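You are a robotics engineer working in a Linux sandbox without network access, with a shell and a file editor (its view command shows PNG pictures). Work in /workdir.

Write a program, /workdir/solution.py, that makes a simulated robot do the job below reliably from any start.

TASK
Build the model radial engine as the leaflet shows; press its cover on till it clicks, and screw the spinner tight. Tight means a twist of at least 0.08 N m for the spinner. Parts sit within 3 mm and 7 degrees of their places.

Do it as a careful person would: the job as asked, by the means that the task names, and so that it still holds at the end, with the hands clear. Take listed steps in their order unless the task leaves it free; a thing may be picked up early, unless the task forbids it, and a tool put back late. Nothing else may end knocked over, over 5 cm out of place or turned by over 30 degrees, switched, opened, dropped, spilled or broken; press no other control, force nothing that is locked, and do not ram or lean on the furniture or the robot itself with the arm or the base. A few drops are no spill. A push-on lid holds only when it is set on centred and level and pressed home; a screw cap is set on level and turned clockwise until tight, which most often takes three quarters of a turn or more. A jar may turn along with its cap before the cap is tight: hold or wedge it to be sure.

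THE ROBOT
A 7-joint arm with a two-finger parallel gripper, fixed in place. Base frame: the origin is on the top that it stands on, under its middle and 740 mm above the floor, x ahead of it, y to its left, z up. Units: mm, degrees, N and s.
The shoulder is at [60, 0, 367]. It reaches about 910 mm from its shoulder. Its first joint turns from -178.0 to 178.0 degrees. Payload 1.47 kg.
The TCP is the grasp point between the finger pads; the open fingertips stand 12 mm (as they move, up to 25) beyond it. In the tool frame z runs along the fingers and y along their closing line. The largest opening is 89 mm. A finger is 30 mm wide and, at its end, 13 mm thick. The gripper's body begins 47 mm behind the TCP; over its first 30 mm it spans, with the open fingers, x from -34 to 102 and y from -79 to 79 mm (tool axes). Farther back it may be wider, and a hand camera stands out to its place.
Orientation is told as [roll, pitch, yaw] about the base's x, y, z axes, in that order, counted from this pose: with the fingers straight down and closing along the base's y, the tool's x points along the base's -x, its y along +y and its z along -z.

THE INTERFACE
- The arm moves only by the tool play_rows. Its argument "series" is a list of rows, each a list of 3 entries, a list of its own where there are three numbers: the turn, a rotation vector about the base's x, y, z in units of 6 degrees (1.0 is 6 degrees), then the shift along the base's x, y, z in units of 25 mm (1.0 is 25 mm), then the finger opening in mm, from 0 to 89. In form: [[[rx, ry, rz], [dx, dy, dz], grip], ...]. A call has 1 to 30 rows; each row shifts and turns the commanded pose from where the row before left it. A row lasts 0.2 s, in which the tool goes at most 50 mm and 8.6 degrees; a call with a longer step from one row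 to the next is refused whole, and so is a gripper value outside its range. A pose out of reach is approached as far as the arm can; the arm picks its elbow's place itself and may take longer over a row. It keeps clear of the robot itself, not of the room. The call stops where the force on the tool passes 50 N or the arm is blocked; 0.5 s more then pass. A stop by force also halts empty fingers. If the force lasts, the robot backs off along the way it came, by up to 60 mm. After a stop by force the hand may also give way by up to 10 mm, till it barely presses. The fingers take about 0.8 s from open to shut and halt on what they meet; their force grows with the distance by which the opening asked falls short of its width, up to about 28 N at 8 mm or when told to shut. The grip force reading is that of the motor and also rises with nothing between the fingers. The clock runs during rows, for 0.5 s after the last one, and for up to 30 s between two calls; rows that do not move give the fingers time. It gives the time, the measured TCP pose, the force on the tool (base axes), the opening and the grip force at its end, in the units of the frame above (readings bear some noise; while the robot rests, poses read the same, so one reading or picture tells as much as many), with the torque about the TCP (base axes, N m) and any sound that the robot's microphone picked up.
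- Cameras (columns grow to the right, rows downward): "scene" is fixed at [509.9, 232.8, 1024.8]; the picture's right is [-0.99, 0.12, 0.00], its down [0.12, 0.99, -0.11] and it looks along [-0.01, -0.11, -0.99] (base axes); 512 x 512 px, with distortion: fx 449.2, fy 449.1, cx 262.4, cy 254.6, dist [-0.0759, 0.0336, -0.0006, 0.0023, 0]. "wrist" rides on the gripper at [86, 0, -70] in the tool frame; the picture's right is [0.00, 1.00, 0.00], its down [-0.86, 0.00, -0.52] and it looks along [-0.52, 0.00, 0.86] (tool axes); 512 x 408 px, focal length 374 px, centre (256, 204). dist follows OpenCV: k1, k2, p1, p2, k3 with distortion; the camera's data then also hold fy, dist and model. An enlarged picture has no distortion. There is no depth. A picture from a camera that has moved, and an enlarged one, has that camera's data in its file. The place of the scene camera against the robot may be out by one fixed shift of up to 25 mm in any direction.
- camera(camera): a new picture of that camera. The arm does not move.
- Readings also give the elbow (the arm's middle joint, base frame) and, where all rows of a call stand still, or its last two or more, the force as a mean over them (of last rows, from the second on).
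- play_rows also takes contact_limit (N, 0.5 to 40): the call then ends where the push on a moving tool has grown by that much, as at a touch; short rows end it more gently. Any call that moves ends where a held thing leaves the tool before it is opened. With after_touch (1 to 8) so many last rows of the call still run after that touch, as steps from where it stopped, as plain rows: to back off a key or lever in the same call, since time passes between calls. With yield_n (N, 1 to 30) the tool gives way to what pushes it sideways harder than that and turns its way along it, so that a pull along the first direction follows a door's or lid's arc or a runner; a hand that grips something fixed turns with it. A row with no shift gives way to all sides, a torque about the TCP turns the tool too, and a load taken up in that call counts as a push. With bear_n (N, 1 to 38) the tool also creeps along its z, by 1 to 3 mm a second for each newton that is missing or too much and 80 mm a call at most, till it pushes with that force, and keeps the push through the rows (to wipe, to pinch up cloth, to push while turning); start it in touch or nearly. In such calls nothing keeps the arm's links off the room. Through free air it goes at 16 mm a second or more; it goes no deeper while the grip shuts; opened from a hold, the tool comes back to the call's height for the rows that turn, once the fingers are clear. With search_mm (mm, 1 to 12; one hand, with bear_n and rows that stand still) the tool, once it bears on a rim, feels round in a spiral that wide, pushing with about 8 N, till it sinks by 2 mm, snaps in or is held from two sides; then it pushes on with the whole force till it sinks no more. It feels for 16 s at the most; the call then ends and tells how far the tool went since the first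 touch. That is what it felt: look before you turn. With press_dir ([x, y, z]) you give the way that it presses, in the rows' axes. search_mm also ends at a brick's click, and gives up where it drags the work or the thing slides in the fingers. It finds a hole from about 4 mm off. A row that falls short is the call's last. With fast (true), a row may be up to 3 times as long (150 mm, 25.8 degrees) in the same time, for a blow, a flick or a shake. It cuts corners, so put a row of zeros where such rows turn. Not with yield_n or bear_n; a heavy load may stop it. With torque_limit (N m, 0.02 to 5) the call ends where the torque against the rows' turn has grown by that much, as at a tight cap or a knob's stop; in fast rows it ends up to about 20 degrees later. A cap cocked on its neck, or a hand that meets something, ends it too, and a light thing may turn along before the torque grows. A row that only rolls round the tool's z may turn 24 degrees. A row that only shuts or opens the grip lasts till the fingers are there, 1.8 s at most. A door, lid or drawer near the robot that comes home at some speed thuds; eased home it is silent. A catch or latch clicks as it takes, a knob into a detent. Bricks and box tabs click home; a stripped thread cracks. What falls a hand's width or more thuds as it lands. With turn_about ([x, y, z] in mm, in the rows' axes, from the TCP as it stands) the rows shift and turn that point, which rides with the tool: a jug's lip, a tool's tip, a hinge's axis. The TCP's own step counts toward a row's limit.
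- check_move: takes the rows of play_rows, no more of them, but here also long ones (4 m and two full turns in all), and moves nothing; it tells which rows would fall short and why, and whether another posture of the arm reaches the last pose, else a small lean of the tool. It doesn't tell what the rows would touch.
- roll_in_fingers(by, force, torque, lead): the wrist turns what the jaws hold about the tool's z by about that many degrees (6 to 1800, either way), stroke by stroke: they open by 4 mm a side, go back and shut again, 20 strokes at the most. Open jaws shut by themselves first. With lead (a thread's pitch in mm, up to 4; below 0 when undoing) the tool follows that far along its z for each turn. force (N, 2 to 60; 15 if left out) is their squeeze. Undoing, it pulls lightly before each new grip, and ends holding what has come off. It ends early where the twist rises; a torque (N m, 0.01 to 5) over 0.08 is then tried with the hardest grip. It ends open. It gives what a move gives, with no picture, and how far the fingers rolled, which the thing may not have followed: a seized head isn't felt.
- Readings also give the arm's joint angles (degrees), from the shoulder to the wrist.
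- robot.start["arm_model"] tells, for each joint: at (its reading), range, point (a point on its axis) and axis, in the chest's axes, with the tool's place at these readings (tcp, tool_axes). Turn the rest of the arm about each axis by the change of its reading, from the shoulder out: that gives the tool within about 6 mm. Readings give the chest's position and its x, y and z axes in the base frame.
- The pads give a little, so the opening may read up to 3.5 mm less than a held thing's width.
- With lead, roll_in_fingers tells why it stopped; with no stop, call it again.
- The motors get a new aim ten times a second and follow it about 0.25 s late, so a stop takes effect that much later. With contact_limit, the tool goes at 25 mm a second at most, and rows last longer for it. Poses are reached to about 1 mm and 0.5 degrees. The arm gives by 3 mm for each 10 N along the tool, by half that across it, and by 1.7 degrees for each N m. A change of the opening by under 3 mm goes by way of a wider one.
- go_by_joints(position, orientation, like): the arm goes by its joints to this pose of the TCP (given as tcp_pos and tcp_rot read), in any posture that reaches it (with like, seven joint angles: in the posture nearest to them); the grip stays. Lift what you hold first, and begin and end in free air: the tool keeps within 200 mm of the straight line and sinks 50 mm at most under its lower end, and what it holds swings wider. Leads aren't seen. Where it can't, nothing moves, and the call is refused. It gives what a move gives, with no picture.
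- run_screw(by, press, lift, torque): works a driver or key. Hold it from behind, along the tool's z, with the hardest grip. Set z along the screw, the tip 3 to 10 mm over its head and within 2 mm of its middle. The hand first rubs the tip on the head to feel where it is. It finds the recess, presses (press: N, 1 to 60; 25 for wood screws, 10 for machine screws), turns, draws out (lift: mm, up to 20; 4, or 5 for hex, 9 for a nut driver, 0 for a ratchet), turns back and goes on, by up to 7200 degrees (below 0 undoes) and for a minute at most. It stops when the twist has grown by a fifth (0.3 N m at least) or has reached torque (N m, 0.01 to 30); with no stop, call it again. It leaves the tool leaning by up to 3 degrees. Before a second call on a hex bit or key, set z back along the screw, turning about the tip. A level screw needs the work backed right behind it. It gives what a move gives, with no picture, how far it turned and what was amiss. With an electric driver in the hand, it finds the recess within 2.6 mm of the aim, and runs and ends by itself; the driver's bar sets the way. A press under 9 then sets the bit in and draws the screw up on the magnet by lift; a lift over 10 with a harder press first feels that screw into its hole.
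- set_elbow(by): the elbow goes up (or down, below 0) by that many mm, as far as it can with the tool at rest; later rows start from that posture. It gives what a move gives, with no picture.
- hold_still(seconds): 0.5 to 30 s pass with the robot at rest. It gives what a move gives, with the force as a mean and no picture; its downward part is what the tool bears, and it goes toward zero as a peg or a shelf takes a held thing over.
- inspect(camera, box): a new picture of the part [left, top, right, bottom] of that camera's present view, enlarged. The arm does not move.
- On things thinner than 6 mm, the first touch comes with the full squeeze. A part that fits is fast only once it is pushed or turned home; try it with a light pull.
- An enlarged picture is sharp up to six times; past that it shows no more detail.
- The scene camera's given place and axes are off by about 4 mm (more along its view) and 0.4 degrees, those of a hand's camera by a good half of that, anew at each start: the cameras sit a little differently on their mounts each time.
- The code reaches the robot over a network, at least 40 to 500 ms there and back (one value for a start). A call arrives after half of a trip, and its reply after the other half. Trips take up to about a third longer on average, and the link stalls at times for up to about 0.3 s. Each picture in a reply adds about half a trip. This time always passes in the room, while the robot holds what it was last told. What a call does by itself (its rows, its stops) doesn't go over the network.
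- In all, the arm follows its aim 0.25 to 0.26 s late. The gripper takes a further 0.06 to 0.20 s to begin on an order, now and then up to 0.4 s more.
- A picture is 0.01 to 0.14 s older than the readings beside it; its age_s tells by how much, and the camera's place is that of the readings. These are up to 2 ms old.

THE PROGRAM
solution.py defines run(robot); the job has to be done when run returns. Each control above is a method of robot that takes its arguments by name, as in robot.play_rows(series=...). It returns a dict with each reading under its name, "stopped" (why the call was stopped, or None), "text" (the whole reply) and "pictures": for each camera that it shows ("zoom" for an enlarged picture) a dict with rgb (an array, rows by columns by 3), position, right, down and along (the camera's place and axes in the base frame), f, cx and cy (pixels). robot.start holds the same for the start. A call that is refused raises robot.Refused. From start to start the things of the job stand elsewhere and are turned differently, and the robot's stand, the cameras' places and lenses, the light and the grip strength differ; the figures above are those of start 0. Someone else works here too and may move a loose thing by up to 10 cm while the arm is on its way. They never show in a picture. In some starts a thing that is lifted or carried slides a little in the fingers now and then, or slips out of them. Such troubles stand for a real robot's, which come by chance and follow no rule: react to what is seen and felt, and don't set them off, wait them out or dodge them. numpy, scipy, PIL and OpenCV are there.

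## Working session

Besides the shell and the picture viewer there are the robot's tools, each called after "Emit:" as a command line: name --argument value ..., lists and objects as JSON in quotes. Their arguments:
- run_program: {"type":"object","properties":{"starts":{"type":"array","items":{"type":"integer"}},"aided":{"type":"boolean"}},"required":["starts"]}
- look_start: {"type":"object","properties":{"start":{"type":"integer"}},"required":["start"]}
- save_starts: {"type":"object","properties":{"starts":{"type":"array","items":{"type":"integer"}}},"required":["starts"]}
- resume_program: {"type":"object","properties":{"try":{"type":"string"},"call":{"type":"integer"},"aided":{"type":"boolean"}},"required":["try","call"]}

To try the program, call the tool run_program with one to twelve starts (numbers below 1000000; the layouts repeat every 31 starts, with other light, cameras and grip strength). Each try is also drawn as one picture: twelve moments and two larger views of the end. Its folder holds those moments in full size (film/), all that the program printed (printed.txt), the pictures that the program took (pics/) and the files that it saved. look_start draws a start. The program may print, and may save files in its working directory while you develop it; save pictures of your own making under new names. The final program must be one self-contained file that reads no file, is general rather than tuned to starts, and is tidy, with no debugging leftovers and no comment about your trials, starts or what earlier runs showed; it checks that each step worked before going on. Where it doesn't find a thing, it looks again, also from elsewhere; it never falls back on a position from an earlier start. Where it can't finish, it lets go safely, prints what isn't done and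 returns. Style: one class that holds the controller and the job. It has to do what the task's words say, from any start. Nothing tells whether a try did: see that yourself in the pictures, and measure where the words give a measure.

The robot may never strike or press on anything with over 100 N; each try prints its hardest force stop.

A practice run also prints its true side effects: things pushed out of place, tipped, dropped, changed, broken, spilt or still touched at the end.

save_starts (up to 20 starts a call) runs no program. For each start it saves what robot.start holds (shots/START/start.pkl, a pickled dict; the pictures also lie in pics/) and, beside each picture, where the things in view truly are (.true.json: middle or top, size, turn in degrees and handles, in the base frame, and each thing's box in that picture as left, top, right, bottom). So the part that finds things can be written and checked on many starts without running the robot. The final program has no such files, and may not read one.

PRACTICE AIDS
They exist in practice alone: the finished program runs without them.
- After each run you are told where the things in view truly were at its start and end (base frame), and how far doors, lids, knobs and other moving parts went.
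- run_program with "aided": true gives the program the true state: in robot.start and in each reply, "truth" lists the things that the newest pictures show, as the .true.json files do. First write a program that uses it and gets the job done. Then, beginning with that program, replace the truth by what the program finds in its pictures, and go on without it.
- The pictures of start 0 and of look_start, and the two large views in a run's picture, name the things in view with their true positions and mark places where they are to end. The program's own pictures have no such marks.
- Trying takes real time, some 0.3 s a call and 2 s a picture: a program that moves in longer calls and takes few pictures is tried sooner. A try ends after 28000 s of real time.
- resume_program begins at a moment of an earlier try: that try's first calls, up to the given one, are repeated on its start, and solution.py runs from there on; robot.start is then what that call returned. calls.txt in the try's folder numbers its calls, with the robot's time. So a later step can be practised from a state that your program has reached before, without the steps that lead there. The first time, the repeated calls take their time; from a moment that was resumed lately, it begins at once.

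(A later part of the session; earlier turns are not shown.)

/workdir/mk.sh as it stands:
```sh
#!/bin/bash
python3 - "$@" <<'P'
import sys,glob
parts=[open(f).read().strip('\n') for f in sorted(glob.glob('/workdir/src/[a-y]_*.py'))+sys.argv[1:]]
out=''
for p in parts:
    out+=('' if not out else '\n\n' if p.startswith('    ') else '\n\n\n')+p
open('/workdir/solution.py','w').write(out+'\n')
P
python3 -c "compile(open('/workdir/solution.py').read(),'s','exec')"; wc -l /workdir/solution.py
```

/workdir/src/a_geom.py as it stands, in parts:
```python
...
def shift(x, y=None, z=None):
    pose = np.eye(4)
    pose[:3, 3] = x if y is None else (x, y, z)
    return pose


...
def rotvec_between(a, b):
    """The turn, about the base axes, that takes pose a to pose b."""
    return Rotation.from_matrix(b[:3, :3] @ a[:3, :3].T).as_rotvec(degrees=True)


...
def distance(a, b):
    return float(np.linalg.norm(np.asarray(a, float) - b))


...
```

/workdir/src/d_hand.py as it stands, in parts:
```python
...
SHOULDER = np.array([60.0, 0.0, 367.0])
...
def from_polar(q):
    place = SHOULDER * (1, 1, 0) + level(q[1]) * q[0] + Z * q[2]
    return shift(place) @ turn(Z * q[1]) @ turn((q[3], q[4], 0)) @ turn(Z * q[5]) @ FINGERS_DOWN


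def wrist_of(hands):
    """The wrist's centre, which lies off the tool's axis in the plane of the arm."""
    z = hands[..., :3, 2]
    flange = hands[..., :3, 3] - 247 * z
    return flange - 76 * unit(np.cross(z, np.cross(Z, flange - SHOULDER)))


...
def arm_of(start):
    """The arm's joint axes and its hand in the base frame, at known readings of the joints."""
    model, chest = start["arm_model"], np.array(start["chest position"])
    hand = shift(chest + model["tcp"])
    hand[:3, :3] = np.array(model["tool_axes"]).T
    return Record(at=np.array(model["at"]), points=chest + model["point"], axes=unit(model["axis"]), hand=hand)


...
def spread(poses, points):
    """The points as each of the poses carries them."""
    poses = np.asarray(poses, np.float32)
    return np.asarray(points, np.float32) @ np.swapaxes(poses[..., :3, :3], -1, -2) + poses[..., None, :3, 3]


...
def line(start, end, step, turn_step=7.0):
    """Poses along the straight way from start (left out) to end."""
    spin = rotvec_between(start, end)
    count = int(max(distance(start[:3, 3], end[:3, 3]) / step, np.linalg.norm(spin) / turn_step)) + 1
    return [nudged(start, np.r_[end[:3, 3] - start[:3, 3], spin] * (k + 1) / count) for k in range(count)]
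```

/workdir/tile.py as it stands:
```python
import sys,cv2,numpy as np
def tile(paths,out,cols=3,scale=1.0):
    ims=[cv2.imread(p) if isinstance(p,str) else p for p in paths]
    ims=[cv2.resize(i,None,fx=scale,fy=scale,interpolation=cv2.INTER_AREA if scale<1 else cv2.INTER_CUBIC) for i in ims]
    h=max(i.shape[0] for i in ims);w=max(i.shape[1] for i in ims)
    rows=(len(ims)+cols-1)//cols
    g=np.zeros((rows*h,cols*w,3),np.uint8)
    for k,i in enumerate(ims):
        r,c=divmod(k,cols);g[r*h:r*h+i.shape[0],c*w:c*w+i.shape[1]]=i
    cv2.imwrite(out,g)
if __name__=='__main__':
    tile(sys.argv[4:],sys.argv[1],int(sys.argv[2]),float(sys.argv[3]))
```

```bash
cd /workdir && cat src/c_vision.py; cat dbg.py; cat main1.py main5.py main6.py
```

```text
# ---------------------------------------------------------------- fitting shapes to pictures

UPRIGHT = np.diag([0, 0, 1e4, 1e4, 1e4, 0])


def make_view(picture, error=np.zeros(6), hiding=None):
    """A picture with its camera; error is the camera's shift and turn on its mount, hiding the fingers."""
    axes = np.array([picture["right"], picture["down"], picture["along"]], float)
    u, _, vt = np.linalg.svd(axes)
    axes = u @ vt
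    tone = np.sqrt(np.asarray(picture["rgb"], np.float32) + 8) * 16
    return Record(picture=picture, rgb=np.asarray(picture["rgb"], np.uint8), hiding=hiding,
                  tone=cv2.GaussianBlur(tone, (0, 0), 0.8), f=float(picture["f"]),
                  centre=np.array([picture["cx"], picture["cy"]], float) - 0.5,
                  eye=picture["position"] + error[:3] @ axes, axes=turn(error[3:])[:3, :3] @ axes)


def project(view, points):
    local = (points - view.eye) @ view.axes.T
    return local[..., :2] / np.maximum(local[..., 2:], 1.0) * view.f + view.centre


def pixels(image, uv):
    uv = np.asarray(uv, np.float32)
    return cv2.remap(image, uv[..., 0], uv[..., 1], cv2.INTER_LINEAR, borderMode=cv2.BORDER_REPLICATE)


def hidden(eye, points, triangles, slack=0.4):
    """Which points lie behind one of the triangles, seen from eye."""
    a, b, c = (triangles - eye).transpose(1, 0, 2)
    normal = np.cross(b - a, c - a)
    depth = np.sum(normal * a, axis=1)
    front = depth < 0
    a, b, c = a[front], b[front], c[front]
    rays = (points - eye).astype(np.float32)
    hit = rays @ np.cross(a, b).T.astype(np.float32) <= 0
    hit &= rays @ np.cross(b, c).T.astype(np.float32) <= 0
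    hit &= rays @ np.cross(c, a).T.astype(np.float32) <= 0
    i, j = np.nonzero(hit)
    facing = np.minimum(np.sum(rays[i] * normal[front][j], axis=1), -1e-9)
    ahead = (1 - depth[front][j] / facing) * np.linalg.norm(rays[i], axis=1) > slack
    return np.bincount(i[ahead], minlength=len(points)) > 0


def outline(model, eye, exact=True):
    """Indices of the edge samples that show from eye, which is given in the model's frame."""
    facing = np.einsum("nij,nj->ni", model.normals, unit(eye - model.points))
    rim = facing[:, 0] * facing[:, 1] < 0
    index = np.nonzero(np.where(model.sharp, facing.max(1) > 0.03, rim))[0]
    return index[~hidden(eye, model.points[index], model.triangles)] if exact else index


def find_edges(model, pose, view, reach):
    """For each edge sample in sight: the steps of colour within reach (mm) across its edge."""
    index = outline(model, apply(inverse(pose), view.eye))
    points = apply(pose, model.points[index])
    uv = project(view, points)
    along = project(view, points + 0.1 * model.tangents[index] @ pose[:3, :3].T) - uv
    scale = view.f / distance(pose[:3, 3], view.eye)
    keep = np.all((uv > 3) & (uv < np.array(view.rgb.shape[1::-1]) - 4), axis=1)
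    keep &= np.linalg.norm(along, axis=1) > 0.02 * scale
    if view.hiding is not None and keep.any():
        keep &= ~hidden(view.eye, points, view.hiding)
    if keep.sum() < 5:
        return None
    index, uv, along = index[keep], uv[keep], unit(along[keep])
    across = along[:, ::-1] * (1, -1)
    steps = np.arange(-np.ceil(reach * scale) - 3, np.ceil(reach * scale) + 4)
    line = uv[:, None] + steps[:, None] * across[:, None]
    strip = np.array([pixels(view.tone, line + k * along[:, None]) for k in (-2, 0, 2)])
    slope = np.linalg.norm(strip.mean(0)[:, 2:] - strip.mean(0)[:, :-2], axis=2) / 2
    skew = np.linalg.norm(strip[2] - strip[0], axis=2)[:, 1:-1] / 4
    left, mid, right = slope[:, :-2], slope[:, 1:-1], slope[:, 2:]
    strength = mid ** 2 / (mid ** 2 + 36 + 12 * skew[:, 1:-1] ** 2) * ((mid > left) & (mid >= right))
    offsets = steps[2:-2] + np.clip((left - right) / np.minimum(2 * (left + right - 2 * mid), -1e-6), -0.5, 0.5)
    best = np.argsort(-strength, axis=1)[:, :8]
    return Record(points=model.points[index], uv=uv, across=across, scale=scale,
                  offsets=np.take_along_axis(offsets, best, 1), strength=np.take_along_axis(strength, best, 1))


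def edge_terms(edges, pose, view, sigma):
    """Misses (mm), weights, world points and the misses' gradients for one view's edges."""
    points = apply(pose, edges.points)
    now = np.sum((project(view, points) - edges.uv) * edges.across, axis=1)
    gaps = (edges.offsets - now[:, None]) / edges.scale
    sigma = max(sigma, 0.7 / edges.scale)
    pull = edges.strength * np.exp(-0.5 * (gaps / sigma) ** 2)
    miss = np.sum(pull ** 2 * gaps, axis=1) / (np.sum(pull ** 2, axis=1) + 1e-12)
    local = (points - view.eye) @ view.axes.T
    gradient = np.c_[edges.across, -np.sum(edges.across * local[:, :2], axis=1) / local[:, 2]]
    gradient *= view.f / edges.scale / local[:, 2:]
    return miss, pull.max(1), points, gradient @ view.axes


def nudged(pose, step):
    return shift(step[:3]) @ turn(step[3:], pose[:3, 3]) @ pose


def fit(model, pose, views, sigmas=(1.2, 0.6, 0.3, 0.15), prior=None):
    """Pull a pose onto the pictures' edges. prior: (pose, 6 x 6 information). Gives pose and match (0 to 1)."""
    match = 0.0
    for sigma in sigmas:
        seen = [(e, v) for v in views if (e := find_edges(model, pose, v, 3 * sigma)) is not None]
        if not seen:
            return pose, 0.0
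        for _ in range(5):
            miss, weight, points, gradient = map(np.concatenate, zip(*[edge_terms(e, pose, v, sigma) for e, v in seen]))
            rows = np.c_[gradient, np.radians(np.cross(points - pose[:3, 3], gradient))]
            trust = weight / (4 * sigma) ** 2
            lhs, rhs = rows.T @ (rows * trust[:, None]) + np.diag([0.02] * 3 + [0.01] * 3), rows.T @ (trust * miss)
            if prior is not None:
                lhs += prior[1]
                rhs += prior[1] @ np.r_[prior[0][:3, 3] - pose[:3, 3], rotvec_between(pose, prior[0])]
            pose = nudged(pose, 1.3 * np.linalg.solve(lhs, rhs))
        match = float(weight.mean())
    return pose, match


def rough_mounting(model, pose, centre, pictures):
    """An upright model's pose and the camera's shift on its mount, from where each picture alone shows the model."""
    rows, places = [np.c_[np.zeros((3, 2)), 0.1 * np.eye(3)]], [np.zeros(3)]
    for view in map(make_view, pictures):
        seen, match = fit(model, search(model, [pose], [view], centre, 12, 0.7)[0], [view], prior=(pose, UPRIGHT))
        ray = centre - view.eye
        rows.append(match * np.c_[np.eye(2), (np.outer(ray / ray[2], Z) - np.eye(3))[:2] @ view.axes.T])
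        places.append(match * (seen - pose)[:2, 3])
    answer = np.linalg.lstsq(np.vstack(rows), np.concatenate(places), rcond=None)[0]
    return shift(*answer[:2], 0) @ pose, np.r_[answer[2:], 0, 0, 0]


def calibrate(model, pose, error, pictures, sigmas=(0.8, 0.4, 0.2, 0.12)):
    """Fit an upright model at a known height together with the hand camera's mounting error."""
    free = [0, 1, 5, 6, 7, 8, 9, 10, 11]
    belief = np.r_[np.zeros(6), np.full(3, 1 / 3.0 ** 2), np.full(3, 1 / 0.25 ** 2)]
    for sigma in sigmas:
        edges = [find_edges(model, pose, make_view(p, error), 3 * sigma) for p in pictures]
        for _ in range(5):
            lhs, rhs, weights = np.diag(belief + 1e-3), -belief * np.r_[np.zeros(6), error], []
            for seen, picture in zip(edges, pictures):
                if seen is None:
                    continue
                view = make_view(picture, error)
                miss, weight, points, gradient = edge_terms(seen, pose, view, sigma)
                rows = np.c_[gradient, np.radians(np.cross(points - pose[:3, 3], gradient)), -gradient @ view.axes.T,
                             np.radians(np.cross(points - view.eye, gradient)) @ view.axes.T]
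                trust = weight / (6 * sigma) ** 2
                lhs += rows.T @ (rows * trust[:, None])
                rhs += rows.T @ (trust * miss)
                weights.append(weight)
            step = np.zeros(12)
            step[free] = 1.3 * np.linalg.solve(lhs[np.ix_(free, free)], rhs[free])
            pose, error = nudged(pose, step[:6]), error + step[6:]
    return pose, error, float(np.concatenate(weights).mean()) if weights else 0.0


def plane_picture(view, frame, xs, ys, image=None):
    """The picture laid onto the plane z = 0 of frame (rows along ys), and where the camera saw that plane."""
    points = apply(frame, np.dstack([*np.meshgrid(xs, ys), np.zeros((len(ys), len(xs)))]))
    uv = project(view, points)
    inside = np.all((uv >= 0) & (uv <= np.array(view.rgb.shape[1::-1]) - 1), axis=2)
    return pixels(view.rgb if image is None else image, uv), inside & ((points - view.eye) @ view.axes[2] > 0)


def edge_maps(view, centre, half, cell):
    """On the level plane through centre: how near each cell is to an edge of each of twelve directions."""
    steps = np.arange(-half, half + 1) * cell
    blur = max(0.4 * cell * view.f / distance(centre, view.eye), 0.3)
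    flat, inside = plane_picture(view, shift(centre), steps, steps, cv2.GaussianBlur(view.tone, (0, 0), blur))
    gx, gy = cv2.Sobel(flat, cv2.CV_32F, 1, 0) / 8, cv2.Sobel(flat, cv2.CV_32F, 0, 1) / 8
    xx, yy, xy = np.sum(gx * gx, 2), np.sum(gy * gy, 2), np.sum(gx * gy, 2)
    energy, normal = xx + yy, 0.5 * np.arctan2(2 * xy, xx - yy)
    strength = energy / (energy + 50) * ndimage.binary_erosion(inside, iterations=2)
    maps = [strength * np.cos(normal - np.pi * (k / 12 + 0.5)) ** 12 for k in range(12)]
    return np.array([cv2.GaussianBlur(cv2.dilate(m.astype(np.float32), np.ones((3, 3))), (0, 0), 1.0) for m in maps])


def search(model, guesses, views, centre, span, cell, keep=6):
    """Slide each guessed pose over a level square of +-span; gives the poses that cover most edges."""
    size = np.linalg.norm(apply(guesses[0], model.points) - centre, axis=1).max()
    reach, half = int(span / cell), int((span + 1.4 * size + 8) / cell)
    windows = [np.lib.stride_tricks.sliding_window_view(edge_maps(v, centre, half, cell), (2 * reach + 1,) * 2, (1, 2))
               for v in views]
    found = []
    for guess in guesses:
        total, count = np.zeros((2 * reach + 1,) * 2, np.float32), 0
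        for view, window in zip(views, windows):
            index = outline(model, apply(inverse(guess), view.eye))
            points = apply(guess, model.points[index])
            ends = np.array([points, points + model.tangents[index] @ guess[:3, :3].T]) - view.eye
            ends = (view.eye + ends * (centre[2] - view.eye[2]) / ends[..., 2:] - centre)[..., :2] / cell
            way = ends[1] - ends[0]
            bins = np.rint(np.arctan2(way[:, 1], way[:, 0]) * 12 / np.pi).astype(int) % 12
            column, row = np.clip(np.rint(ends[0]).astype(int) + half - reach, 0, 2 * (half - reach)).T
            total += window[bins, row, column].sum(0)
            count += len(index)
        row, column = np.unravel_index(total.argmax(), total.shape)
        found.append((total.max() / max(count, 1), shift((column - reach) * cell, (row - reach) * cell, 0) @ guess))
    return [pose for _, pose in sorted(found, key=lambda entry: -entry[0])[:keep]]


def greenness(rgb):
    red, green, blue = np.moveaxis(rgb.astype(np.float32), -1, 0)
    return (green - red - 2 * np.maximum(blue - 1.15 * green, 0)) / (red + green + 10)


def find_mat(views):
    """The engine's frame, roughly and up to a half turn, from the green mat round it."""
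    steps = np.arange(-1100, 1101, 5.0)
    votes = np.zeros((len(steps),) * 2, np.float32)
    for view in views:
        flat, inside = plane_picture(view, shift(0, 0, MAT_TOP), steps, steps, cv2.blur(view.rgb, (3, 3)))
        votes = np.where(inside & (greenness(flat) > 0.1), 1, np.where(inside & (votes == 0), -1, votes)).astype(np.float32)
    grid = np.dstack([*np.meshgrid(*[np.arange(-400, 401, 5.0)] * 2), np.zeros((161, 161))])
    best = (-1.0, np.eye(4))
    for yaw in range(0, 360, 3):
        x, y, _ = np.moveaxis(apply(turn(-Z * yaw), grid), -1, 0)
        outside = np.maximum.reduce([MAT_X[0] - x, x - MAT_X[1], MAT_Y[0] - y, y - MAT_Y[1]])
        stencil = np.where((outside < 0) & (np.maximum(abs(x), abs(y)) > 61), 1.0, -1.0 * (outside < 40))
        score = cv2.filter2D(votes, -1, stencil.astype(np.float32), borderType=cv2.BORDER_CONSTANT) / np.abs(stencil).sum()
        row, column = np.unravel_index(score.argmax(), score.shape)
        if score.max() > best[0]:
            best = (float(score.max()), shift(steps[column], steps[row], MAT_TOP) @ turn(Z * yaw))
    return best[1]


import time, pickle, base64, traceback, sys
np.set_printoptions(precision=2,suppress=True,linewidth=170)
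LOG=open('log.txt','w'); D=Record(calls=0,n=0,job=None,depth=0,t=0.0,fits=[])
def log(*a): print(f'[{D.calls:4d} {D.t:6.1f}]','  '*D.depth,*a,file=LOG,flush=True)
def ps(p): return f"{p[:3,3]} yaw {heading(p[:3,0]):.1f} tilt {angle(p[:3,2],Z):.1f}"
class Proxy:
    def __init__(s,r): s.r=r; s.start=r.start; s.Refused=r.Refused
    def __getattr__(s,name):
        f=getattr(s.r,name)
        def call(**k):
            D.calls+=1; r=f(**k); D.t=r.get('t') or D.t
            extra={a:b for a,b in k.items() if a!='series'}
            txt=[l for l in r['text'].split('\n') if l and not l.startswith(('t:','tcp_','ft_force','wrist_torque','width','gripper_force','joint angles','elbow','chest','joints allow'))]
            if name=='check_move' and 'short' in r['text']: log('check',r['text'][:200])
            if name not in('inspect','check_move','camera') and (sys._getframe(2).f_code.co_name in('lower_onto','press_cover','screw_spinner','push','roll') or (extra and extra!={'contact_limit':6}) or r['stopped'] or 'heard' in r['text'] or D.verbose):
                log(name,len(k.get('series',[])),extra if name!='go_by_joints' else '','|',(r['stopped'] or '')[:40],'p',r['tcp_pos'],'F',r['ft_force'],'w',r['width'],' '.join(t for t in txt if not t.startswith('stopped in'))[:300])
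            return r
        return call
D.verbose=False
def overlay(label,model,pose,view):
    im=view.rgb[:,:,::-1].copy()
    i=outline(model,apply(inverse(pose),view.eye)); P=apply(pose,model.points[i])
    if view.hiding is not None and len(P): P=P[~hidden(view.eye,P,view.hiding)]
    for u,v in project(view,P):
        if abs(u)<2000 and abs(v)<2000: cv2.circle(im,(int(u*16),int(v*16)),10,(0,255,255),-1,cv2.LINE_AA,4)
    cv2.putText(im,f'{D.calls} {label}',(4,16),0,0.55,(255,255,0),2)
    cv2.imwrite(f'ov{D.calls:04d}_{D.n%10}_{label.split()[0]}.jpg',im,[1,88]); D.n+=1
_fit,_likeliest,_lumps,_agreement=fit,likeliest,lumps,agreement
def fit(model,pose,views,*a,**k):
    out=_fit(model,pose,views,*a,**k); who=sys._getframe(1); name=who.f_code.co_name
    if name=='<genexpr>': name=who.f_back.f_code.co_name
    if name in ('measure_held','check_seat'): D.fits.append((model,out,views,pose))
    elif name in ('go_in','refit_engine'):
        log('fit',name,len(views),'d',(out[0]-pose)[:3,3],rotvec_between(pose,out[0]),f'm {out[1]:.2f}')
        if len(views)<3: overlay(f'{name} {out[1]:.2f}',model,out[0],views[-1])
    return out
def likeliest(part,fits,views,mat):
    out=_likeliest(part,fits,views,mat); who=sys._getframe(1)
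    if 'self' in who.f_locals:
        place=who.f_locals['item'].middle; second='fits' in who.f_locals
        if second and out[0] is fits[0][0]: log('tumbled: same'); return out
        log('locate' if not second else 'NOTE tumbled',part.name,ps(out[0]),f'm {out[1]:.2f} off',apply(out[0],part.middle)-place,'sunk',round(sunk(part,out[0],mat),2),'green',round(mat_share(part.model,out[0],views[0]),2))
        pickle.dump(dict(name=part.name,place=place,args=(mat,),views=[(v.picture,v.hiding[:48]) for v in views],err=D.job.camera_error,out=out),open(f'study{D.calls:04d}.pkl','wb'))
        for v in views: overlay(f'study {out[1]:.2f}',part.model,out[0],v)
    return out
def lumps(part,views,changes,heights):
    out=_lumps(part,views,changes,heights); log('NOTE lumps',part.name,[apply(inverse(D.job.engine),p).round() for p in out],[int(c.sum()) for c in changes])
    pickle.dump(dict(name=part.name,state=pack(D.job),now=[(v.picture,v.engine) for v in views]),open(f'lump{D.calls:04d}.pkl','wb'))
    cv2.imwrite(f'ov{D.calls:04d}_changes.jpg',np.vstack([np.hstack([np.where((cv2.morphologyEx(c,cv2.MORPH_GRADIENT,np.ones((2,2)))>0)[...,None],np.uint8([0,255,255]),v.rgb[:,:,::-1]),b.rgb[:,:,::-1]]) for v,c,b in zip(views,changes,D.job.sights)]))
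    return out
_accept=EngineBuilder.accept
def accept(self,part,pose,wholes):
    L=sys._getframe(1).f_locals; seats=self.seats(part); seat=min(seats.poses[seats.costs == 0], key=lambda seat: np.abs(apply(seat - pose, 30 * np.eye(3))).sum())
    ok=_accept(self,part,pose,wholes)
    log('SEAT' if 'agreed' not in L else 'NOTE stranded',ps(inverse(seat)@pose),[round(L['match'],2)],ok,round(L.get('agreed',0),2))
    for v in L['views']: overlay(f'seat {L["match"]:.2f}',part.model,pose,v)
    D.fits.clear(); return ok
EngineBuilder.accept=accept
_tumbled=tumbled_fits
def tumbled_fits(part,place,views,span):
    out=_tumbled(part,place,views,span)
    if sys._getframe(1).f_code.co_name=='search_engine':
        pickle.dump(dict(name=part.name,place=place,span=span,views=[v.picture for v in views],hands=[v.hiding[:48] for v in views],fits=out),open(f'tumb{D.calls:04d}.pkl','wb'))
        p,m=max(out,key=lambda e:e[1]); log('best tumbled',ps(p),round(m,2)); overlay(f'tumb {m:.2f}',part.model,p,views[0])
    return out
_travel=EngineBuilder.travel
def travel(self,goal,then=()):
    ok=_travel(self,goal,then); room=WALL_X-75-apply(inverse(self.engine),self.reply['elbow'])[0]
    if room<45: log('NOTE elbow room',round(room),np.round(self.reply['joint angles']))
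    return ok
EngineBuilder.travel=travel
def logged(f):
    def g(part,pose,*a,**k):
        t=time.time()
        for p in f(part,pose,*a,**k):
            if p.action=='push': log('plan',part.name,'DRAG',p.step,polar(p.pick.hand).round())
            else: log('plan',f.__name__[:4],part.name,p.action,f'cost {p.cost:.1f} ({p.pick.cost:.1f}) w{p.pick.width} o{p.pick.opening-p.pick.width:.0f}',polar(p.pick.hand).round(),polar(p.berth@p.pick.grasp).round(),'tcp',p.pick.grasp[:3,3].round(1),f't{time.time()-t:.1f}')
            yield p
        log('NOTE no more',f.__name__,part.name,ps(pose),f't{time.time()-t:.1f}')
    return g
plans_for,skewed_plans,push_plans=map(logged,(plans_for,skewed_plans,push_plans))
def pack(j):
    s={k:v for k,v in vars(j).items() if k not in ('robot','kit','case','reply','hand','loose','built','held','lens','sights','handled','glide')}
    s['lens']={**j.lens,'rgb':j.lens['rgb'].shape}
    one=lambda i:{k:(v.name if k=='part' else v) for k,v in vars(i).items() if k not in('views','pick')}
    sights=[({**v.picture,'rgb':cv2.imencode('.jpg',v.rgb,[1,97])[1].tobytes()},v.engine) for v in j.sights or []]
    return dict(s=s,loose=[one(i) for i in j.loose],built=[one(i) for i in j.built],held=j.held and one(j.held),calls=D.calls,sights=sights,handled=j.handled and j.handled.name)
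def unpack(robot,st):
    j=EngineBuilder.__new__(EngineBuilder); j.robot=robot; j.kit=build_kit(); j.case=shape(crankcase_solids(),2.5)
    vars(j).update(st['s']); j.lens['rgb']=np.zeros(j.lens['rgb'],np.uint8); j.handled=j.kit.get(st['handled']); j.note(robot.start)
    one=lambda d:Record(**{**d,'part':j.kit[d['part']],'studied':False,'middle':apply(d['pose'],j.kit[d['part']].middle)})
    j.loose=[one(d) for d in st['loose']]; j.built=[one(d) for d in st['built']]; j.held=st['held'] and one(st['held']); D.calls=st['calls']
    j.sights=[Record(**vars(make_view({**p,'rgb':cv2.imdecode(np.frombuffer(p['rgb'],np.uint8),1)},j.camera_error)),engine=e) for p,e in st['sights']]
    return j
def traced(name,save=False):
    f=getattr(EngineBuilder,name)
    def g(self,*a,**k):
        if save: pickle.dump(pack(self),open(f'state{D.calls:04d}.pkl','wb'))
        log('>',name,*[x if isinstance(x,(str,int,float)) else x.part.name if hasattr(x,'part') else getattr(x,'name','') for x in a]); D.depth+=1
        try: r=f(self,*a,**k)
        except Exception as e: log('!!',name,repr(e),'w',self.reply['width'],self.reply['tcp_pos']); raise
        finally: D.depth-=1
        if isinstance(r,(float,bool,np.floating,np.bool_,str)) and (name!='measure_held' or r): log('<' if name!='measure_held' else 'NOTE slid',name,r)
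        if name=='survey':
            log('; '.join(f'{i.part.name[:5]} {i.pose[0,3]:.0f},{i.pose[1,3]:.0f} t{angle(i.pose[:3,2],Z):.0f} m{getattr(i,'match',0)*100:.0f}' for i in self.loose))
        if name=='pick_up': log('picked w',self.reply['width'],np.round(self.reply['joint angles']).astype(int))
        if name=='find_engine': log(ps(self.engine),self.camera_error)
        if name=='measure_held' and D.fits:
            m,o,v,p=D.fits[0]; q=self.hand@self.held.pose; log('hfit',(q-p)[:3,3],rotvec_between(p,q),[round(e[1][1],2) for e in D.fits])
            overlay(f'held {self.held.match:.2f}',m,q,v[0]); D.fits.clear()
        if 0: log('held w',self.reply['width'],self.reply['gripper_force'],ps(self.hand@self.held.pose))
        return r
    setattr(EngineBuilder,name,g)
for n in TRACED:
    if hasattr(EngineBuilder,n): traced(n,n in SAVED)
def run(robot):
    t=time.time(); robot=Proxy(robot)
    D.t=robot.start['t']
    j=D.job=unpack(robot,pickle.loads(base64.b64decode(STATE))) if STATE else EngineBuilder(robot)
    try: main(j)
    except Exception: log(traceback.format_exc()); print(traceback.format_exc()[-150:])
    print('built',len(j.built),'robot t',D.t,'real',round(time.time()-t),'calls',D.calls)
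def main(j):
    if not STATE: j.find_engine(); j.survey()
    for name in ORDER[len(j.built):18]: j.fetch(name)
def main(j):
    j.engine=j.mat=shift(520,70,10)@turn(Z*-90); j.leaflet=j.engine@shift(215,0,-10); j.opening=31
    def show(tag,t0): print(tag,round(j.reply['t']-t0,1),np.round(j.reply['joint angles']).astype(int),np.round(j.reply['elbow']).astype(int),round(j.hand[2,3]))
    for q,size in (([187,34,44,10,3,284],30),([187,34,44,10,3,284],3),([187,34,44,19,5,284],30),([187,34,44,10,12,284],30),([200,34,44,0,0,284],30),([200,34,44,0,0,180],30),([187,34,44,10,3,104],30)):
        hand=from_polar(q); hover=shift(Z*14)@hand@shift(-Z*120)
        j.set_posture(hover); j.glide(j.route(hover)); print(q,'stretch',round(distance(wrist_of(hover),SHOULDER)),round(distance(wrist_of(hand),SHOULDER)),round(float(strain(hover)),1)); show('hover',j.reply['t'])
        way=line(j.aim,hand,5)
        print('  ',j.robot.check_move(series=j.rows_through(way))['text'][:200],elbow_path(j.arm,j.reply['joint angles'],way)[-2].round())
        for a in range(0,len(way),size):
            t=j.reply['t']; why=j.play(way[a:a+size],contact_limit=6); show(f'  in {why}',t)
        t=j.reply['t']; j.play(line(j.aim,hover,12)); show('  out',t)
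def chaos(j,rng,chance,late):
    """drop parts on purpose, as a test of the recovery"""
    glide=j.glide; D.drops=0
    def g(poses,**k):
        f=sys._getframe(1)
        if j.held is not None and f.f_code.co_name=='travel' and f.f_back.f_back.f_code.co_name=='build_in' and D.drops<1 and rng.random()<chance:
            D.drops+=1
            far=np.array([distance(p[:2,3],poses[-1][:2,3]) for p in poses]); want=rng.uniform(5,75) if rng.random()<late else rng.uniform(75,far.max()+1) if far.max()>75 else 60
            n=max(0,int(np.argmin(abs(far-want)))-1); rows=j.rows_through(poses+poses[-1:]*3)
            for r in rows[n:n+3]: r[2]=min(j.held.width+14,89)
            log('NOTE DROP',j.held.part.name,'at',apply(inverse(j.engine),poses[n][:3,3]).round(),round(want))
            for a in range(0,len(rows),30): j.note(j.robot.play_rows(series=rows[a:a+30]))
            j.aim=poses[-1]; return
        glide(poses,**k)
    j.glide=g
def main(j):
    global ATTEMPTS
    ATTEMPTS=12
    if not STATE: j.find_engine(); j.survey()
    chaos(j,np.random.default_rng(int(abs(j.engine[0,3])*1000)),0.8,0.7)
    for name in ORDER[len(j.built):18]: D.drops=0; j.fetch(name)
```

```bash
cd /workdir && ls runs | tail -12; cat runs/037*/printed.txt; cat t3.py; cat t11.py; cat ik.py | head -60
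```

```text
030_start96
030_start98
030_start99
031_start2
032_start99
033_start11
034_start11
035_start130
035_start138
036_start130
036_start138
037_start14
[187, 34, 44, 10, 3, 284] stretch 152 148 2.8
hover 0.0 [  26  -41   -9  177    4   49 -121] [-73 -73 622] 177
   every row is in reach [122.  95. 642.]
  in None 7.3 [ 103  -49 -118  169  -95   38  -59] [ 157 -219  539] 44
  out 3.0 [ 65 -64 -63 174 -49  66 -83] [  -3 -252  514] 176
[187, 34, 44, 10, 3, 284] stretch 152 148 2.8
hover 0.0 [  26  -41   -9  177    4   49 -121] [-73 -78 623] 177
   every row is in reach [121.  95. 642.]
  in None 1.5 [  27  -37  -10  178    4   44 -122] [-58 -71 631] 162
  in None 1.2 [  29  -33  -10  180    5   39 -122] [-39 -64 643] 147
  in None 1.3 [  30  -29  -11  180    6   34 -123] [-13 -58 649] 133
  in None 1.2 [  33  -23  -13  180    9   27 -125] [ 12 -46 660] 118
  in None 2.7 [ 79 -50 -89 175 -71  47 -75] [  71 -229  558] 103
  in None 1.2 [ 85 -47 -96 174 -76  43 -72] [  92 -224  566] 88
  in None 1.3 [  91  -46 -103  173  -82   41  -68] [ 114 -218  559] 74
  in None 1.2 [  98  -47 -111  171  -89   40  -63] [ 136 -218  552] 59
  in None 1.3 [ 103  -50 -118  169  -95   40  -59] [ 156 -222  537] 44
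  out 3.0 [ 66 -64 -63 174 -50  66 -83] [   0 -252  514] 176
[187, 34, 44, 19, 5, 284] stretch 183 166 2.8
hover 0.0 [  23  -30  -16  172    9   50 -135] [-29 -53 649] 172
   every row is in reach [146.  70. 643.]
  in None 7.5 [  99  -53 -121  167  -84   38  -75] [ 146 -240  525] 44
  out 3.0 [ 66 -62 -73 168 -46  66 -93] [   2 -251  519] 171
[187, 34, 44, 10, 12, 284] stretch 207 181 0.7
hover 0.0 [  30  -24   -8  167    5   51 -119] [  1 -44 656] 172
   every row is in reach [145.  64. 645.]
  in None 6.3 [  37   11   -1  169   43   16 -146] [144  65 643] 43
  out 3.2 [  30  -25   -9  167    4   51 -119] [ -4 -48 655] 174
[200, 34, 44, 0, 0, 284] stretch 137 145 inf
hover 0.0 [  35  -46   -2  180   -2   46 -103] [ -80 -103  611] 177
   every row is in reach [155.  64. 642.]
  in None 7.3 [ 112  -45 -113  170 -103   42  -41] [ 188 -188  555] 46
  out 3.0 [ 74 -65 -55 176 -54  67 -68] [  31 -257  517] 181
[200, 34, 44, 0, 0, 180] stretch 137 145 inf
hover 0.0 [ 34 -46   0 180   0  46   0] [-87 -97 610] 178
   every row is in reach [155.  64. 642.]
  in None 7.3 [ 114  -44 -115  169 -103   40   64] [ 192 -179  561] 43
  out 3.1 [ 73 -63 -55 176 -54  65  36] [  34 -249  527] 177
[187, 34, 44, 10, 3, 104] stretch 152 148 2.7
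hover 0.0 [ 24 -41  -7 178   5  49  57] [-78 -69 622] 176
   every row is in reach [125.  92. 643.]
  in None 7.4 [ 104  -48 -118  169  -95   38  122] [ 164 -217  544] 44
  out 3.0 [ 66 -64 -63 174 -50  66  98] [  -1 -252  514] 176
built 0 robot t 138.0 real 126 calls 57
from dev import *
import sys,os
class R: pass
KIT=build_kit()
def offline(s):
    r=R(); r.start=pickle.load(open(f'shots/{s%31}/start.pkl','rb')); globals()['build_kit']=lambda:KIT
    j=EngineBuilder(r); j.kit=KIT
    st=pickle.load(open(run_dir(s)+'/studied.pkl','rb')); E=j.engine=j.mat=st['s']['engine']
    f=f'/tmp/leaf{s}.pkl'
    if not os.path.exists(f):
        E,V,_=load_survey(s); pickle.dump(find_leaflet(make_plan(V,E),E),open(f,'wb'))
    j.leaflet=pickle.load(open(f,'rb')); j.loose=[Record(part=j.kit[d['part']],pose=d['pose'],good=d['studied']) for d in st['loose']]
    if s==37: j.loose.append(Record(part=j.kit['cylinder'],pose=shift(390.7,50.5,10)@turn(Z*-90),good=True))
    if s==46:
        for i in j.loose:
            if i.part.name=='ignition ring': i.pose=shift(902,229,0)@turn(Z*92)
    for i in j.loose:
        if angle(i.pose[:3,2],Z)<(3 if i.good else 12): i.pose=turn(swing(i.pose[:3,2],Z),apply(i.pose,i.part.middle))@i.pose
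        d=sunk(i.part,i.pose,E)+i.part.raised
        if not i.good and abs(d)<5: i.pose=shift(Z*d)@i.pose
        i.middle=apply(i.pose,i.part.middle)
    return j
if __name__=='__main__':
  for s in map(int,sys.argv[1:]):
    j=offline(s); print('start',s,flush=True)
    for name in ORDER:
        part=j.kit[name]
        for k in range(4):
            item=max([i for i in j.loose if i.part is part],key=lambda e:(e.pose[2,2]>0.9,-abs(distance(e.pose[:2,3],SHOULDER[:2])-480)))
            t=time.time(); A=(part,item.pose,j.seats(part),j.room(item),j.mat); p=next(itertools.chain(*[f(*A) for f in (plans_for,skewed_plans,push_plans)]),None); t=time.time()-t
            if p is None: print('  NONE',name,ps(item.pose),round(t,1),flush=True); j.forget(item); break
            if p.action=='push': print('  DRAG',name,p.step,polar(p.pick.hand).round(),p.pick.hand[:3,3],round(t,1)); item.pose=shift(p.step)@item.pose; continue
            p.final=p.action=='seat'
            if p.cost>3 or t>3 or len(sys.argv)==2: print(f"  {name} r{polar(item.pose)[0]:.0f} tilt{angle(item.pose[:3,2],Z):.0f} {'final' if p.final else 'STAGE'} cost {p.cost:.1f} ({p.pick.cost:.1f}) w{p.pick.width} o{p.pick.opening-p.pick.width:.0f}",polar(p.pick.hand)[3:].round(),polar(p.berth@p.pick.grasp).round(),f"tilt {angle(p.berth[:3,2],Z):.0f} t{t:.1f}",flush=True)
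            if p.final:
                seat=inverse(j.engine)@p.berth; seat[2,3]=SEAT_HEIGHT[name]
                j.built.append(Record(part=part,pose=seat)); j.forget(item); break
            item.pose=p.settled
"""Monte Carlo: parts near the stand"""
from t3 import *
import collections
rng=np.random.default_rng(int(sys.argv[1])); names=sys.argv[3:] or list(KIT)
j=offline(38); j.loose=[]
def lie(part,place,rest,mat):
    P=resting_poses(part,rest,place,place+Z*1000,mat); yaw=rng.uniform(0,360); best=None
    for k in rng.permutation(len(P))[:1]: pass
    out=unit([off_mat(apply(inverse(mat),place)+d)-off_mat(apply(inverse(mat),place)-d) for d in (8*X,8*Y)]+[0])@mat[:3,:3].T
    for tilt in np.arange(0,part.tilt+1,2):
        pose=shift(place)@turn(np.cross(Z,out)*tilt)@turn(Z*yaw)@rest@shift(-part.middle)
        pts=apply(inverse(mat)@pose,part.model.points); s=np.max(np.where(off_mat(pts)<0,0,-10)-pts[:,2]); pose=shift(Z*s)@pose
        h=apply(pose,part.middle)[2]
        if best is None or h<best[0]-0.05: best=(h,pose)
    return best[1]
for name in names:
    part=KIT[name]; C=collections.Counter(); bad=[]; t=time.time()
    j.built=[Record(part=KIT['cover'],pose=shift(Z*56))] if 'gear' in name else []
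    n=0
    while n<int(sys.argv[2]):
        j.engine=j.mat=shift(rng.uniform(465,480),70,10)@turn(Z*(-90+rng.uniform(-3,3)))
        place=np.array([rng.uniform(148,190),rng.uniform(-100,210),15]); pose=lie(part,place,part.rests[0] if rng.random()<0.8 else part.rests[-1],j.mat)
        if np.linalg.norm(apply(pose,part.model.points)[:,:2],axis=1).min()<140: continue
        n+=1; item=Record(part=part,pose=pose); j.loose=[item]; A=(part,pose,j.seats(part),j.room(item),j.mat)
        for f in (plans_for,skewed_plans,push_plans):
            if next(f(*A),None): C[f.__name__[:4]]+=1; break
        else: C['none']+=1; bad.append(f'{pose[0,3]:.0f},{pose[1,3]:.0f},{pose[2,3]:.0f} y{heading(pose[:3,0]):.0f} t{angle(pose[:3,2],Z):.0f} off{off_mat(apply(inverse(j.mat),pose[:3,3])):.0f}')
    print(name,dict(C),round(time.time()-t),bad[:6],flush=True)
from dev import *
import sys
D=pickle.load(open('runs/031_start2/ik.pkl','rb')); M=D['model']; C=np.array(D['chest']); data=D['data']
AT=np.array(M['at']); PT=np.array(M['point'])+C; AX=unit(np.array(M['axis'])); T0=shift(np.array(M['tcp'])+C); T0[:3,:3]=np.array(M['tool_axes']).T; RG=np.array(M['range'])
def fk(q):
    T=np.eye(4); P=[];A=[]
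    for k in range(7):
        P.append(apply(T,PT[k])); A.append(T[:3,:3]@AX[k]); T=T@turn(AX[k]*(q[k]-AT[k]),PT[k])
    return T@T0,np.array(P),np.array(A)
def track(q,poses,W=np.ones(7),rest=None,g=0,sub=1):
    q=np.array(q,float)
    for p in poses:
        for it in range(3):
            T,P,A=fk(q); J=np.vstack([np.cross(A,T[:3,3]-P).T/1000,A.T]); e=np.r_[(p-T)[:3,3]/1000,np.radians(rotvec_between(T,p))]
            Ji=(W[:,None]*J.T)@np.linalg.inv((J*W)@J.T+1e-6*np.eye(6)); q+=np.degrees(Ji@e)
            if it==0 and g: q+=(np.eye(7)-Ji@J)@(rest(q)*g)
    return q
def poses_of(d,start):
    out=[start]
    for r in d['rows']: out.append(nudged(out[-1],np.r_[np.array(r[1])*25,np.array(r[0])*6]))
    return out[1:]
if __name__=='__main__':
    for d in data[:26]:
        T,P,A=fk(d['q1']); q=track(d['q0'],poses_of(d,fk(d['q0'])[0]))
        print(len(d['rows']),np.round(d['q0']).astype(int),np.round(d['q1']).astype(int),'err',np.round(q-d['q1']).astype(int)[[0,2,4]],'elb',np.round(d['e1']).astype(int),(P[3]-d['e1']).round(),np.abs(T[:3,3]-d['p']).max().round(1))
```

```bash
cd /workdir && cat dev.py mkd.py an.py lg.sh; python3 -c "
import pickle
s=pickle.load(open('shots/6/start.pkl','rb'))
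print(s['arm_model'])
"
```

```text
import json,glob,pickle,numpy as np,cv2,time
np.set_printoptions(precision=2,suppress=True,linewidth=150)
for f in sorted(glob.glob('/workdir/src/[a-y]_*.py')): exec(compile(open(f).read(),f,'exec'))
from tile import tile
def draw(model,pose,view,col=(0,255,255),im=None,up=1):
    if im is None: im=cv2.resize(view.rgb[:,:,::-1],None,fx=up,fy=up,interpolation=cv2.INTER_CUBIC).copy()
    i=outline(model,apply(inverse(pose),view.eye)); P=apply(pose,model.points[i])
    if view.hiding is not None: P=P[~hidden(view.eye,P,view.hiding)]
    for u,v in (project(view,P)+.5)*up-.5: cv2.circle(im,(int(u*16),int(v*16)),12,col,-1,cv2.LINE_AA,4)
    return im
def ps(p): return f"{p[:3,3]} yaw {heading(p[:3,0]):.2f} tilt {angle(p[:3,2],Z):.2f}"
def fit_dims(make,dims,pose,pics,error,free_pose=range(6),free_cam=False,sigmas=(1.2,.8,.5,.3,.2,.12,.12),fixed=()):
    dims=dict(dims); names=[k for k in dims if k not in fixed]; d0=dict(dims); n=len(names)
    for sigma in sigmas:
      for rep in range(2):
        m=make(**dims); D=[]
        for k in names:
            m2=make(**{**dims,k:dims[k]+.002}); dist,j=cKDTree(np.c_[m2.points,np.abs(m2.tangents)]).query(np.c_[m.points,np.abs(m.tangents)]); D.append((m2.points[j]-m.points)/.002*(dist<.02)[:,None])
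        D=np.array(D).reshape(n,len(m.points),3); tree=cKDTree(m.points)
        E=[find_edges(m,pose,make_view(p,error),3*sigma) for p in pics]; I=[tree.query(e.points)[1] for e in E]; base=[e.points.copy() for e in E]
        dd=np.zeros(n)
        for it in range(4):
            lhs=np.diag(np.r_[np.full(6,.01),np.full(3,.01),np.full(3,1),np.full(n,.3)]); rhs=np.zeros(12+n); W=[];M=[]
            for e,i,b,p in zip(E,I,base,pics):
                v=make_view(p,error); e.points=b+np.einsum('k,kij->ij',dd,D[:,i])
                miss,w,P,g=edge_terms(e,pose,v,sigma)
                rows=np.c_[g,np.radians(np.cross(P-pose[:3,3],g)),-g@v.axes.T,np.radians(np.cross(P-v.eye,g))@v.axes.T,np.einsum('kij,ij->ik',D[:,i],g@pose[:3,:3])]
                t=w/(4*sigma)**2; lhs+=rows.T@(rows*t[:,None]); rhs+=rows.T@(t*miss); W.append(w); M.append(miss)
            fr=list(free_pose)+(list(range(6,12)) if free_cam else [])+list(range(12,12+n))
            s=np.zeros(12+n); s[fr]=np.linalg.solve(lhs[np.ix_(fr,fr)],rhs[fr])
            pose=nudged(pose,s[:6]); error=error+s[6:12]; dd+=s[12:]
        for k,x in zip(names,dd): dims[k]+=x
    print(ps(pose),'err',error,'match',np.array([w.mean() for w in W]),'rms',np.sqrt(np.average(np.concatenate(M)**2,weights=np.concatenate(W))).round(3)); print({k:round(float(v),2) for k,v in dims.items()})
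    return dims,pose,error
def load_pic(png):
    d=json.load(open(png[:-4]+'.json')); d={k:(np.array(v) if isinstance(v,list) else v) for k,v in d.items()}
    d['rgb']=cv2.imread(png)[:,:,::-1].copy(); return d
def load_survey(s):
    r=sorted(glob.glob(f'/workdir/runs/00[89]_start{s}'))[-1]; st=pickle.load(open(r+'/state.pkl','rb'))
    return st['engine'],[make_view(load_pic(p),st['err']) for p in sorted(glob.glob(r+'/pics/*zoom.png'))[-6:]],st['err']
SURV=[1,2,3,4,7,9,10,11,12,13,15]
def run_dir(s): return glob.glob(f'/workdir/runs/02[56]_start{s}')[0]
def load_survey(s):
    if s<31:
        r=sorted(glob.glob(f'/workdir/runs/00[89]_start{s}'))[-1]; st=pickle.load(open(r+'/state.pkl','rb'))
        return st['engine'],[make_view(load_pic(p),st['err']) for p in sorted(glob.glob(r+'/pics/*zoom.png'))[-6:]],st['err']
    r=run_dir(s); st=pickle.load(open(r+'/surveyed.pkl','rb'))['s']
    return st['engine'],[make_view(load_pic(p),st['camera_error']) for p in sorted(glob.glob(r+'/pics/*zoom.png'))[6:12]],st['camera_error']
"""mkd.py main_file [state.pkl]: debug build"""
import sys,base64,subprocess
st=base64.b64encode(open(sys.argv[2],'rb').read()).decode() if len(sys.argv)>2 else ''
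open('/tmp/head.py','w').write(f"STATE={st!r}\nTRACED='find_engine survey study pick_up measure_held refit_engine lower_onto let_go stage build_in press_cover screw_spinner check_seat fetch recover push put_down set_posture search_engine measure_case'.split()\nSAVED=('fetch','search_engine')\n")
subprocess.run(['/workdir/mk.sh','/tmp/head.py',sys.argv[1],'/workdir/dbg.py'])
"""an.py RUNPREFIX [-v]: anomalies of a batch"""
import sys,glob,re,numpy as np
num=lambda s:[float(x) for x in re.findall(r'-?\d+\.?\d*',s)]
for r in sorted(glob.glob(f'/workdir/runs/{sys.argv[1]}*')):
    try: L=open(r+'/log.txt').read().split('\n')
    except Exception: continue
    out=[]; cur=''; fmax=(0,''); stages=0; post=0
    for l in L:
        m=re.match(r'\[ *(\d+) +([\d.]+)\] *(.*)',l)
        if not m: continue
        c,t,x=m.groups(); x=re.sub(' +',' ',x)
        if x.startswith('> fetch'): cur=x[8:]
        if x.startswith('> stage'): stages+=1
        if x.startswith('> set_posture'): post+=1
        if x.startswith('!!') and not x.startswith(('!! fetch',)): out.append(f'{c} {cur}: '+x[3:].replace('RuntimeError','').replace('; the commanded pose is now the measured one','')[:110])
        if x.startswith('> put_down') or x.startswith('> push') or x.startswith('NOTE'): out.append(f'{c} {cur}: {x[:100]}')
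        if x.startswith('< lower_onto'):
            v=num(x)[0]
            if v>(4.5 if cur in('cover','spinner') else 1.6) or v<-2: out.append(f'{c} {cur}: short {v:.1f}')
        if x.startswith('SEAT'):
            v=num(x)
            if max(abs(v[0]),abs(v[1]))>1.2 or abs(v[2])>1.9 or v[4]>3.5 or max(v[5:])<0.22 or (abs(v[3])>4 and cur in('cylinder','exhaust ring','ignition ring','cover','propeller')): out.append(f'{c} {cur}: {x}')
        if x.startswith('locate'):
            mm=float(re.search(r' m ([\d.]+)',x).group(1))
            if mm<(0.25 if 'cyl' in x else 0.33): out.append(f'{c} {x[:100]}')
        if x.startswith('fit refit') :
            v=num(x)
            if max(abs(v[1]),abs(v[2]))>1.3 or v[-1]<0.17: out.append(f'{c} {cur}: {x}')
        if 'heard' in x and 'snap' not in x: out.append(f'{c} {cur}: '+x[x.index('heard'):][:80])
        f=re.search(r' F (\[.*?\])',x)
        if f and cur!='cover':
            v=np.linalg.norm(num(f.group(1))); fmax=max(fmax,(round(v,1),c+' '+cur))
    print(r.split('/')[-1],'stages',stages,'postures',post,'Fmax',float(fmax[0]),fmax[1])
    for o in out[:int(sys.argv[2]) if len(sys.argv)>2 else 8]: print('    ',o)
#!/bin/bash
# compact log view
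grep -v '> \(let_go\|measure_held\|refit\|study\|lower\|check\|pick_up\|build_in\)\|< \(study\|refit\)' $(ls -d /workdir/runs/$1* | head -1)/log.txt | sed 's/  */ /g; s/play_rows//; s/.contact_limit.: /cl/; s/stopped in row \([0-9]*\): the force on the tool/STOP\1/; s/\[ /[/g; s/ \]/]/g' | cut -c1-${2:-230}
{'at': [67.06, -35.21, -38.24, 139.57, -22.19, 70.85, -138.09], 'range': [[-175.0, 175.0], [-116.0, 118.0], [-175.0, 175.0], [-3.0, 181.0], [-175.0, 175.0], [-95.0, 178.0], [-175.0, 175.0]], 'point': [[60.0, 0.0, 0.0], [60.0, 0.0, 0.0], [-5.9, -155.6, 239.4], [37.2, -137.2, 263.2], [315.1, 72.8, 218.6], [315.1, 72.8, 218.6], [371.6, 123.6, 121.6]], 'axis': [[0.0, 0.0, 1.0], [-0.9209, 0.3898, 0.0], [-0.2248, -0.531, 0.817], [-0.5262, 0.7719, 0.3569], [0.703, 0.631, -0.3282], [-0.668, 0.7442, 0.0001], [-0.0001, 0.0, -1.0]], 'slides': [False, False, False, False, False, False, False], 'tcp': [371.6, 123.6, -28.2], 'tool_axes': [[-1.0, 0.0, 0.0001], [0.0, 1.0, 0.0], [-0.0001, 0.0, -1.0]]}
```

```bash
cd /workdir && cat > t14.py <<'E'
from dev import *
st=pickle.load(open('shots/14/start.pkl','rb')); arm=arm_of(st)
def joint_path(arm,joints,hands):
    turns, path = np.array(joints) - arm.at, []
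    for hand in np.repeat(hands, 2, axis=0):
        links = np.array(list(itertools.accumulate(map(turn, arm.axes * turns[:, None], arm.points), np.matmul)))
        points, axes = spread(links, arm.points[:, None])[:, 0], np.einsum("nij,nj->ni", links[:, :3, :3], arm.axes)
        now = links[-1] @ arm.hand
        jacobian = np.vstack([np.cross(axes, now[:3, 3] - points).T / 1000, axes.T])
        miss = np.r_[np.degrees((hand - now)[:3, 3] / 1000), rotvec_between(now, hand)]
        turns = turns + jacobian.T @ np.linalg.solve(jacobian @ jacobian.T + 1e-5 * np.eye(6), miss)
        path.append(np.r_[turns+arm.at,distance(points[4],points[0])])
    return np.array(path)[1::2]
for q,j0 in (([187,34,44,10,3,284],[26,-41,-9,177,4,49,-121]),([187,34,44,19,5,284],[23,-30,-16,172,9,50,-135]),([187,34,44,10,12,284],[30,-24,-8,167,5,51,-119]),([200,34,44,0,0,284],[35,-46,-2,180,-2,46,-103])):
    hand=from_polar(q); hover=shift(Z*14)@hand@shift(-Z*120); way=np.array([hover]*3+line(hover,hand,15))
    P=joint_path(arm,j0,way)[2:]; print(q); print(' j4',P[:,3].round(1)); print(' true',P[:,7].round()); print(' est ',np.linalg.norm(wrist_of(way[2:])-SHOULDER,axis=1).round())
E
python3 t14.py
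```

```text
[187, 34, 44, 10, 3, 284]
 j4 [177.4 178.6 179.6 180.3 180.7 180.6 180.  177.2 172.5 168.8]
 true [152. 146. 140. 137. 135. 135. 137. 146. 179. 200.]
 est  [152. 146. 141. 137. 135. 134. 135. 138. 142. 148.]
[187, 34, 44, 19, 5, 284]
 j4 [171.4 172.6 173.6 174.4 174.8 174.7 174.  172.3 170.1 167.8]
 true [184. 177. 171. 167. 165. 165. 168. 177. 189. 202.]
 est  [183. 177. 171. 166. 163. 161. 160. 161. 163. 166.]
[187, 34, 44, 10, 12, 284]
 j4 [166.9 168.3 169.4 170.4 171.1 171.6 171.8 171.5 170.6 169.2]
 true [207. 199. 193. 188. 184. 182. 181. 182. 186. 193.]
 est  [207. 199. 193. 188. 184. 181. 179. 178. 179. 181.]
[200, 34, 44, 0, 0, 284]
 j4 [180.4 181.5 182.3 182.8 182.9 182.7 182.1 181.3 180.1 178.7]
 true [137. 131. 127. 124. 123. 125. 127. 132. 138. 145.]
 est  [137. 131. 127. 125. 124. 125. 128. 132. 138. 145.]
```

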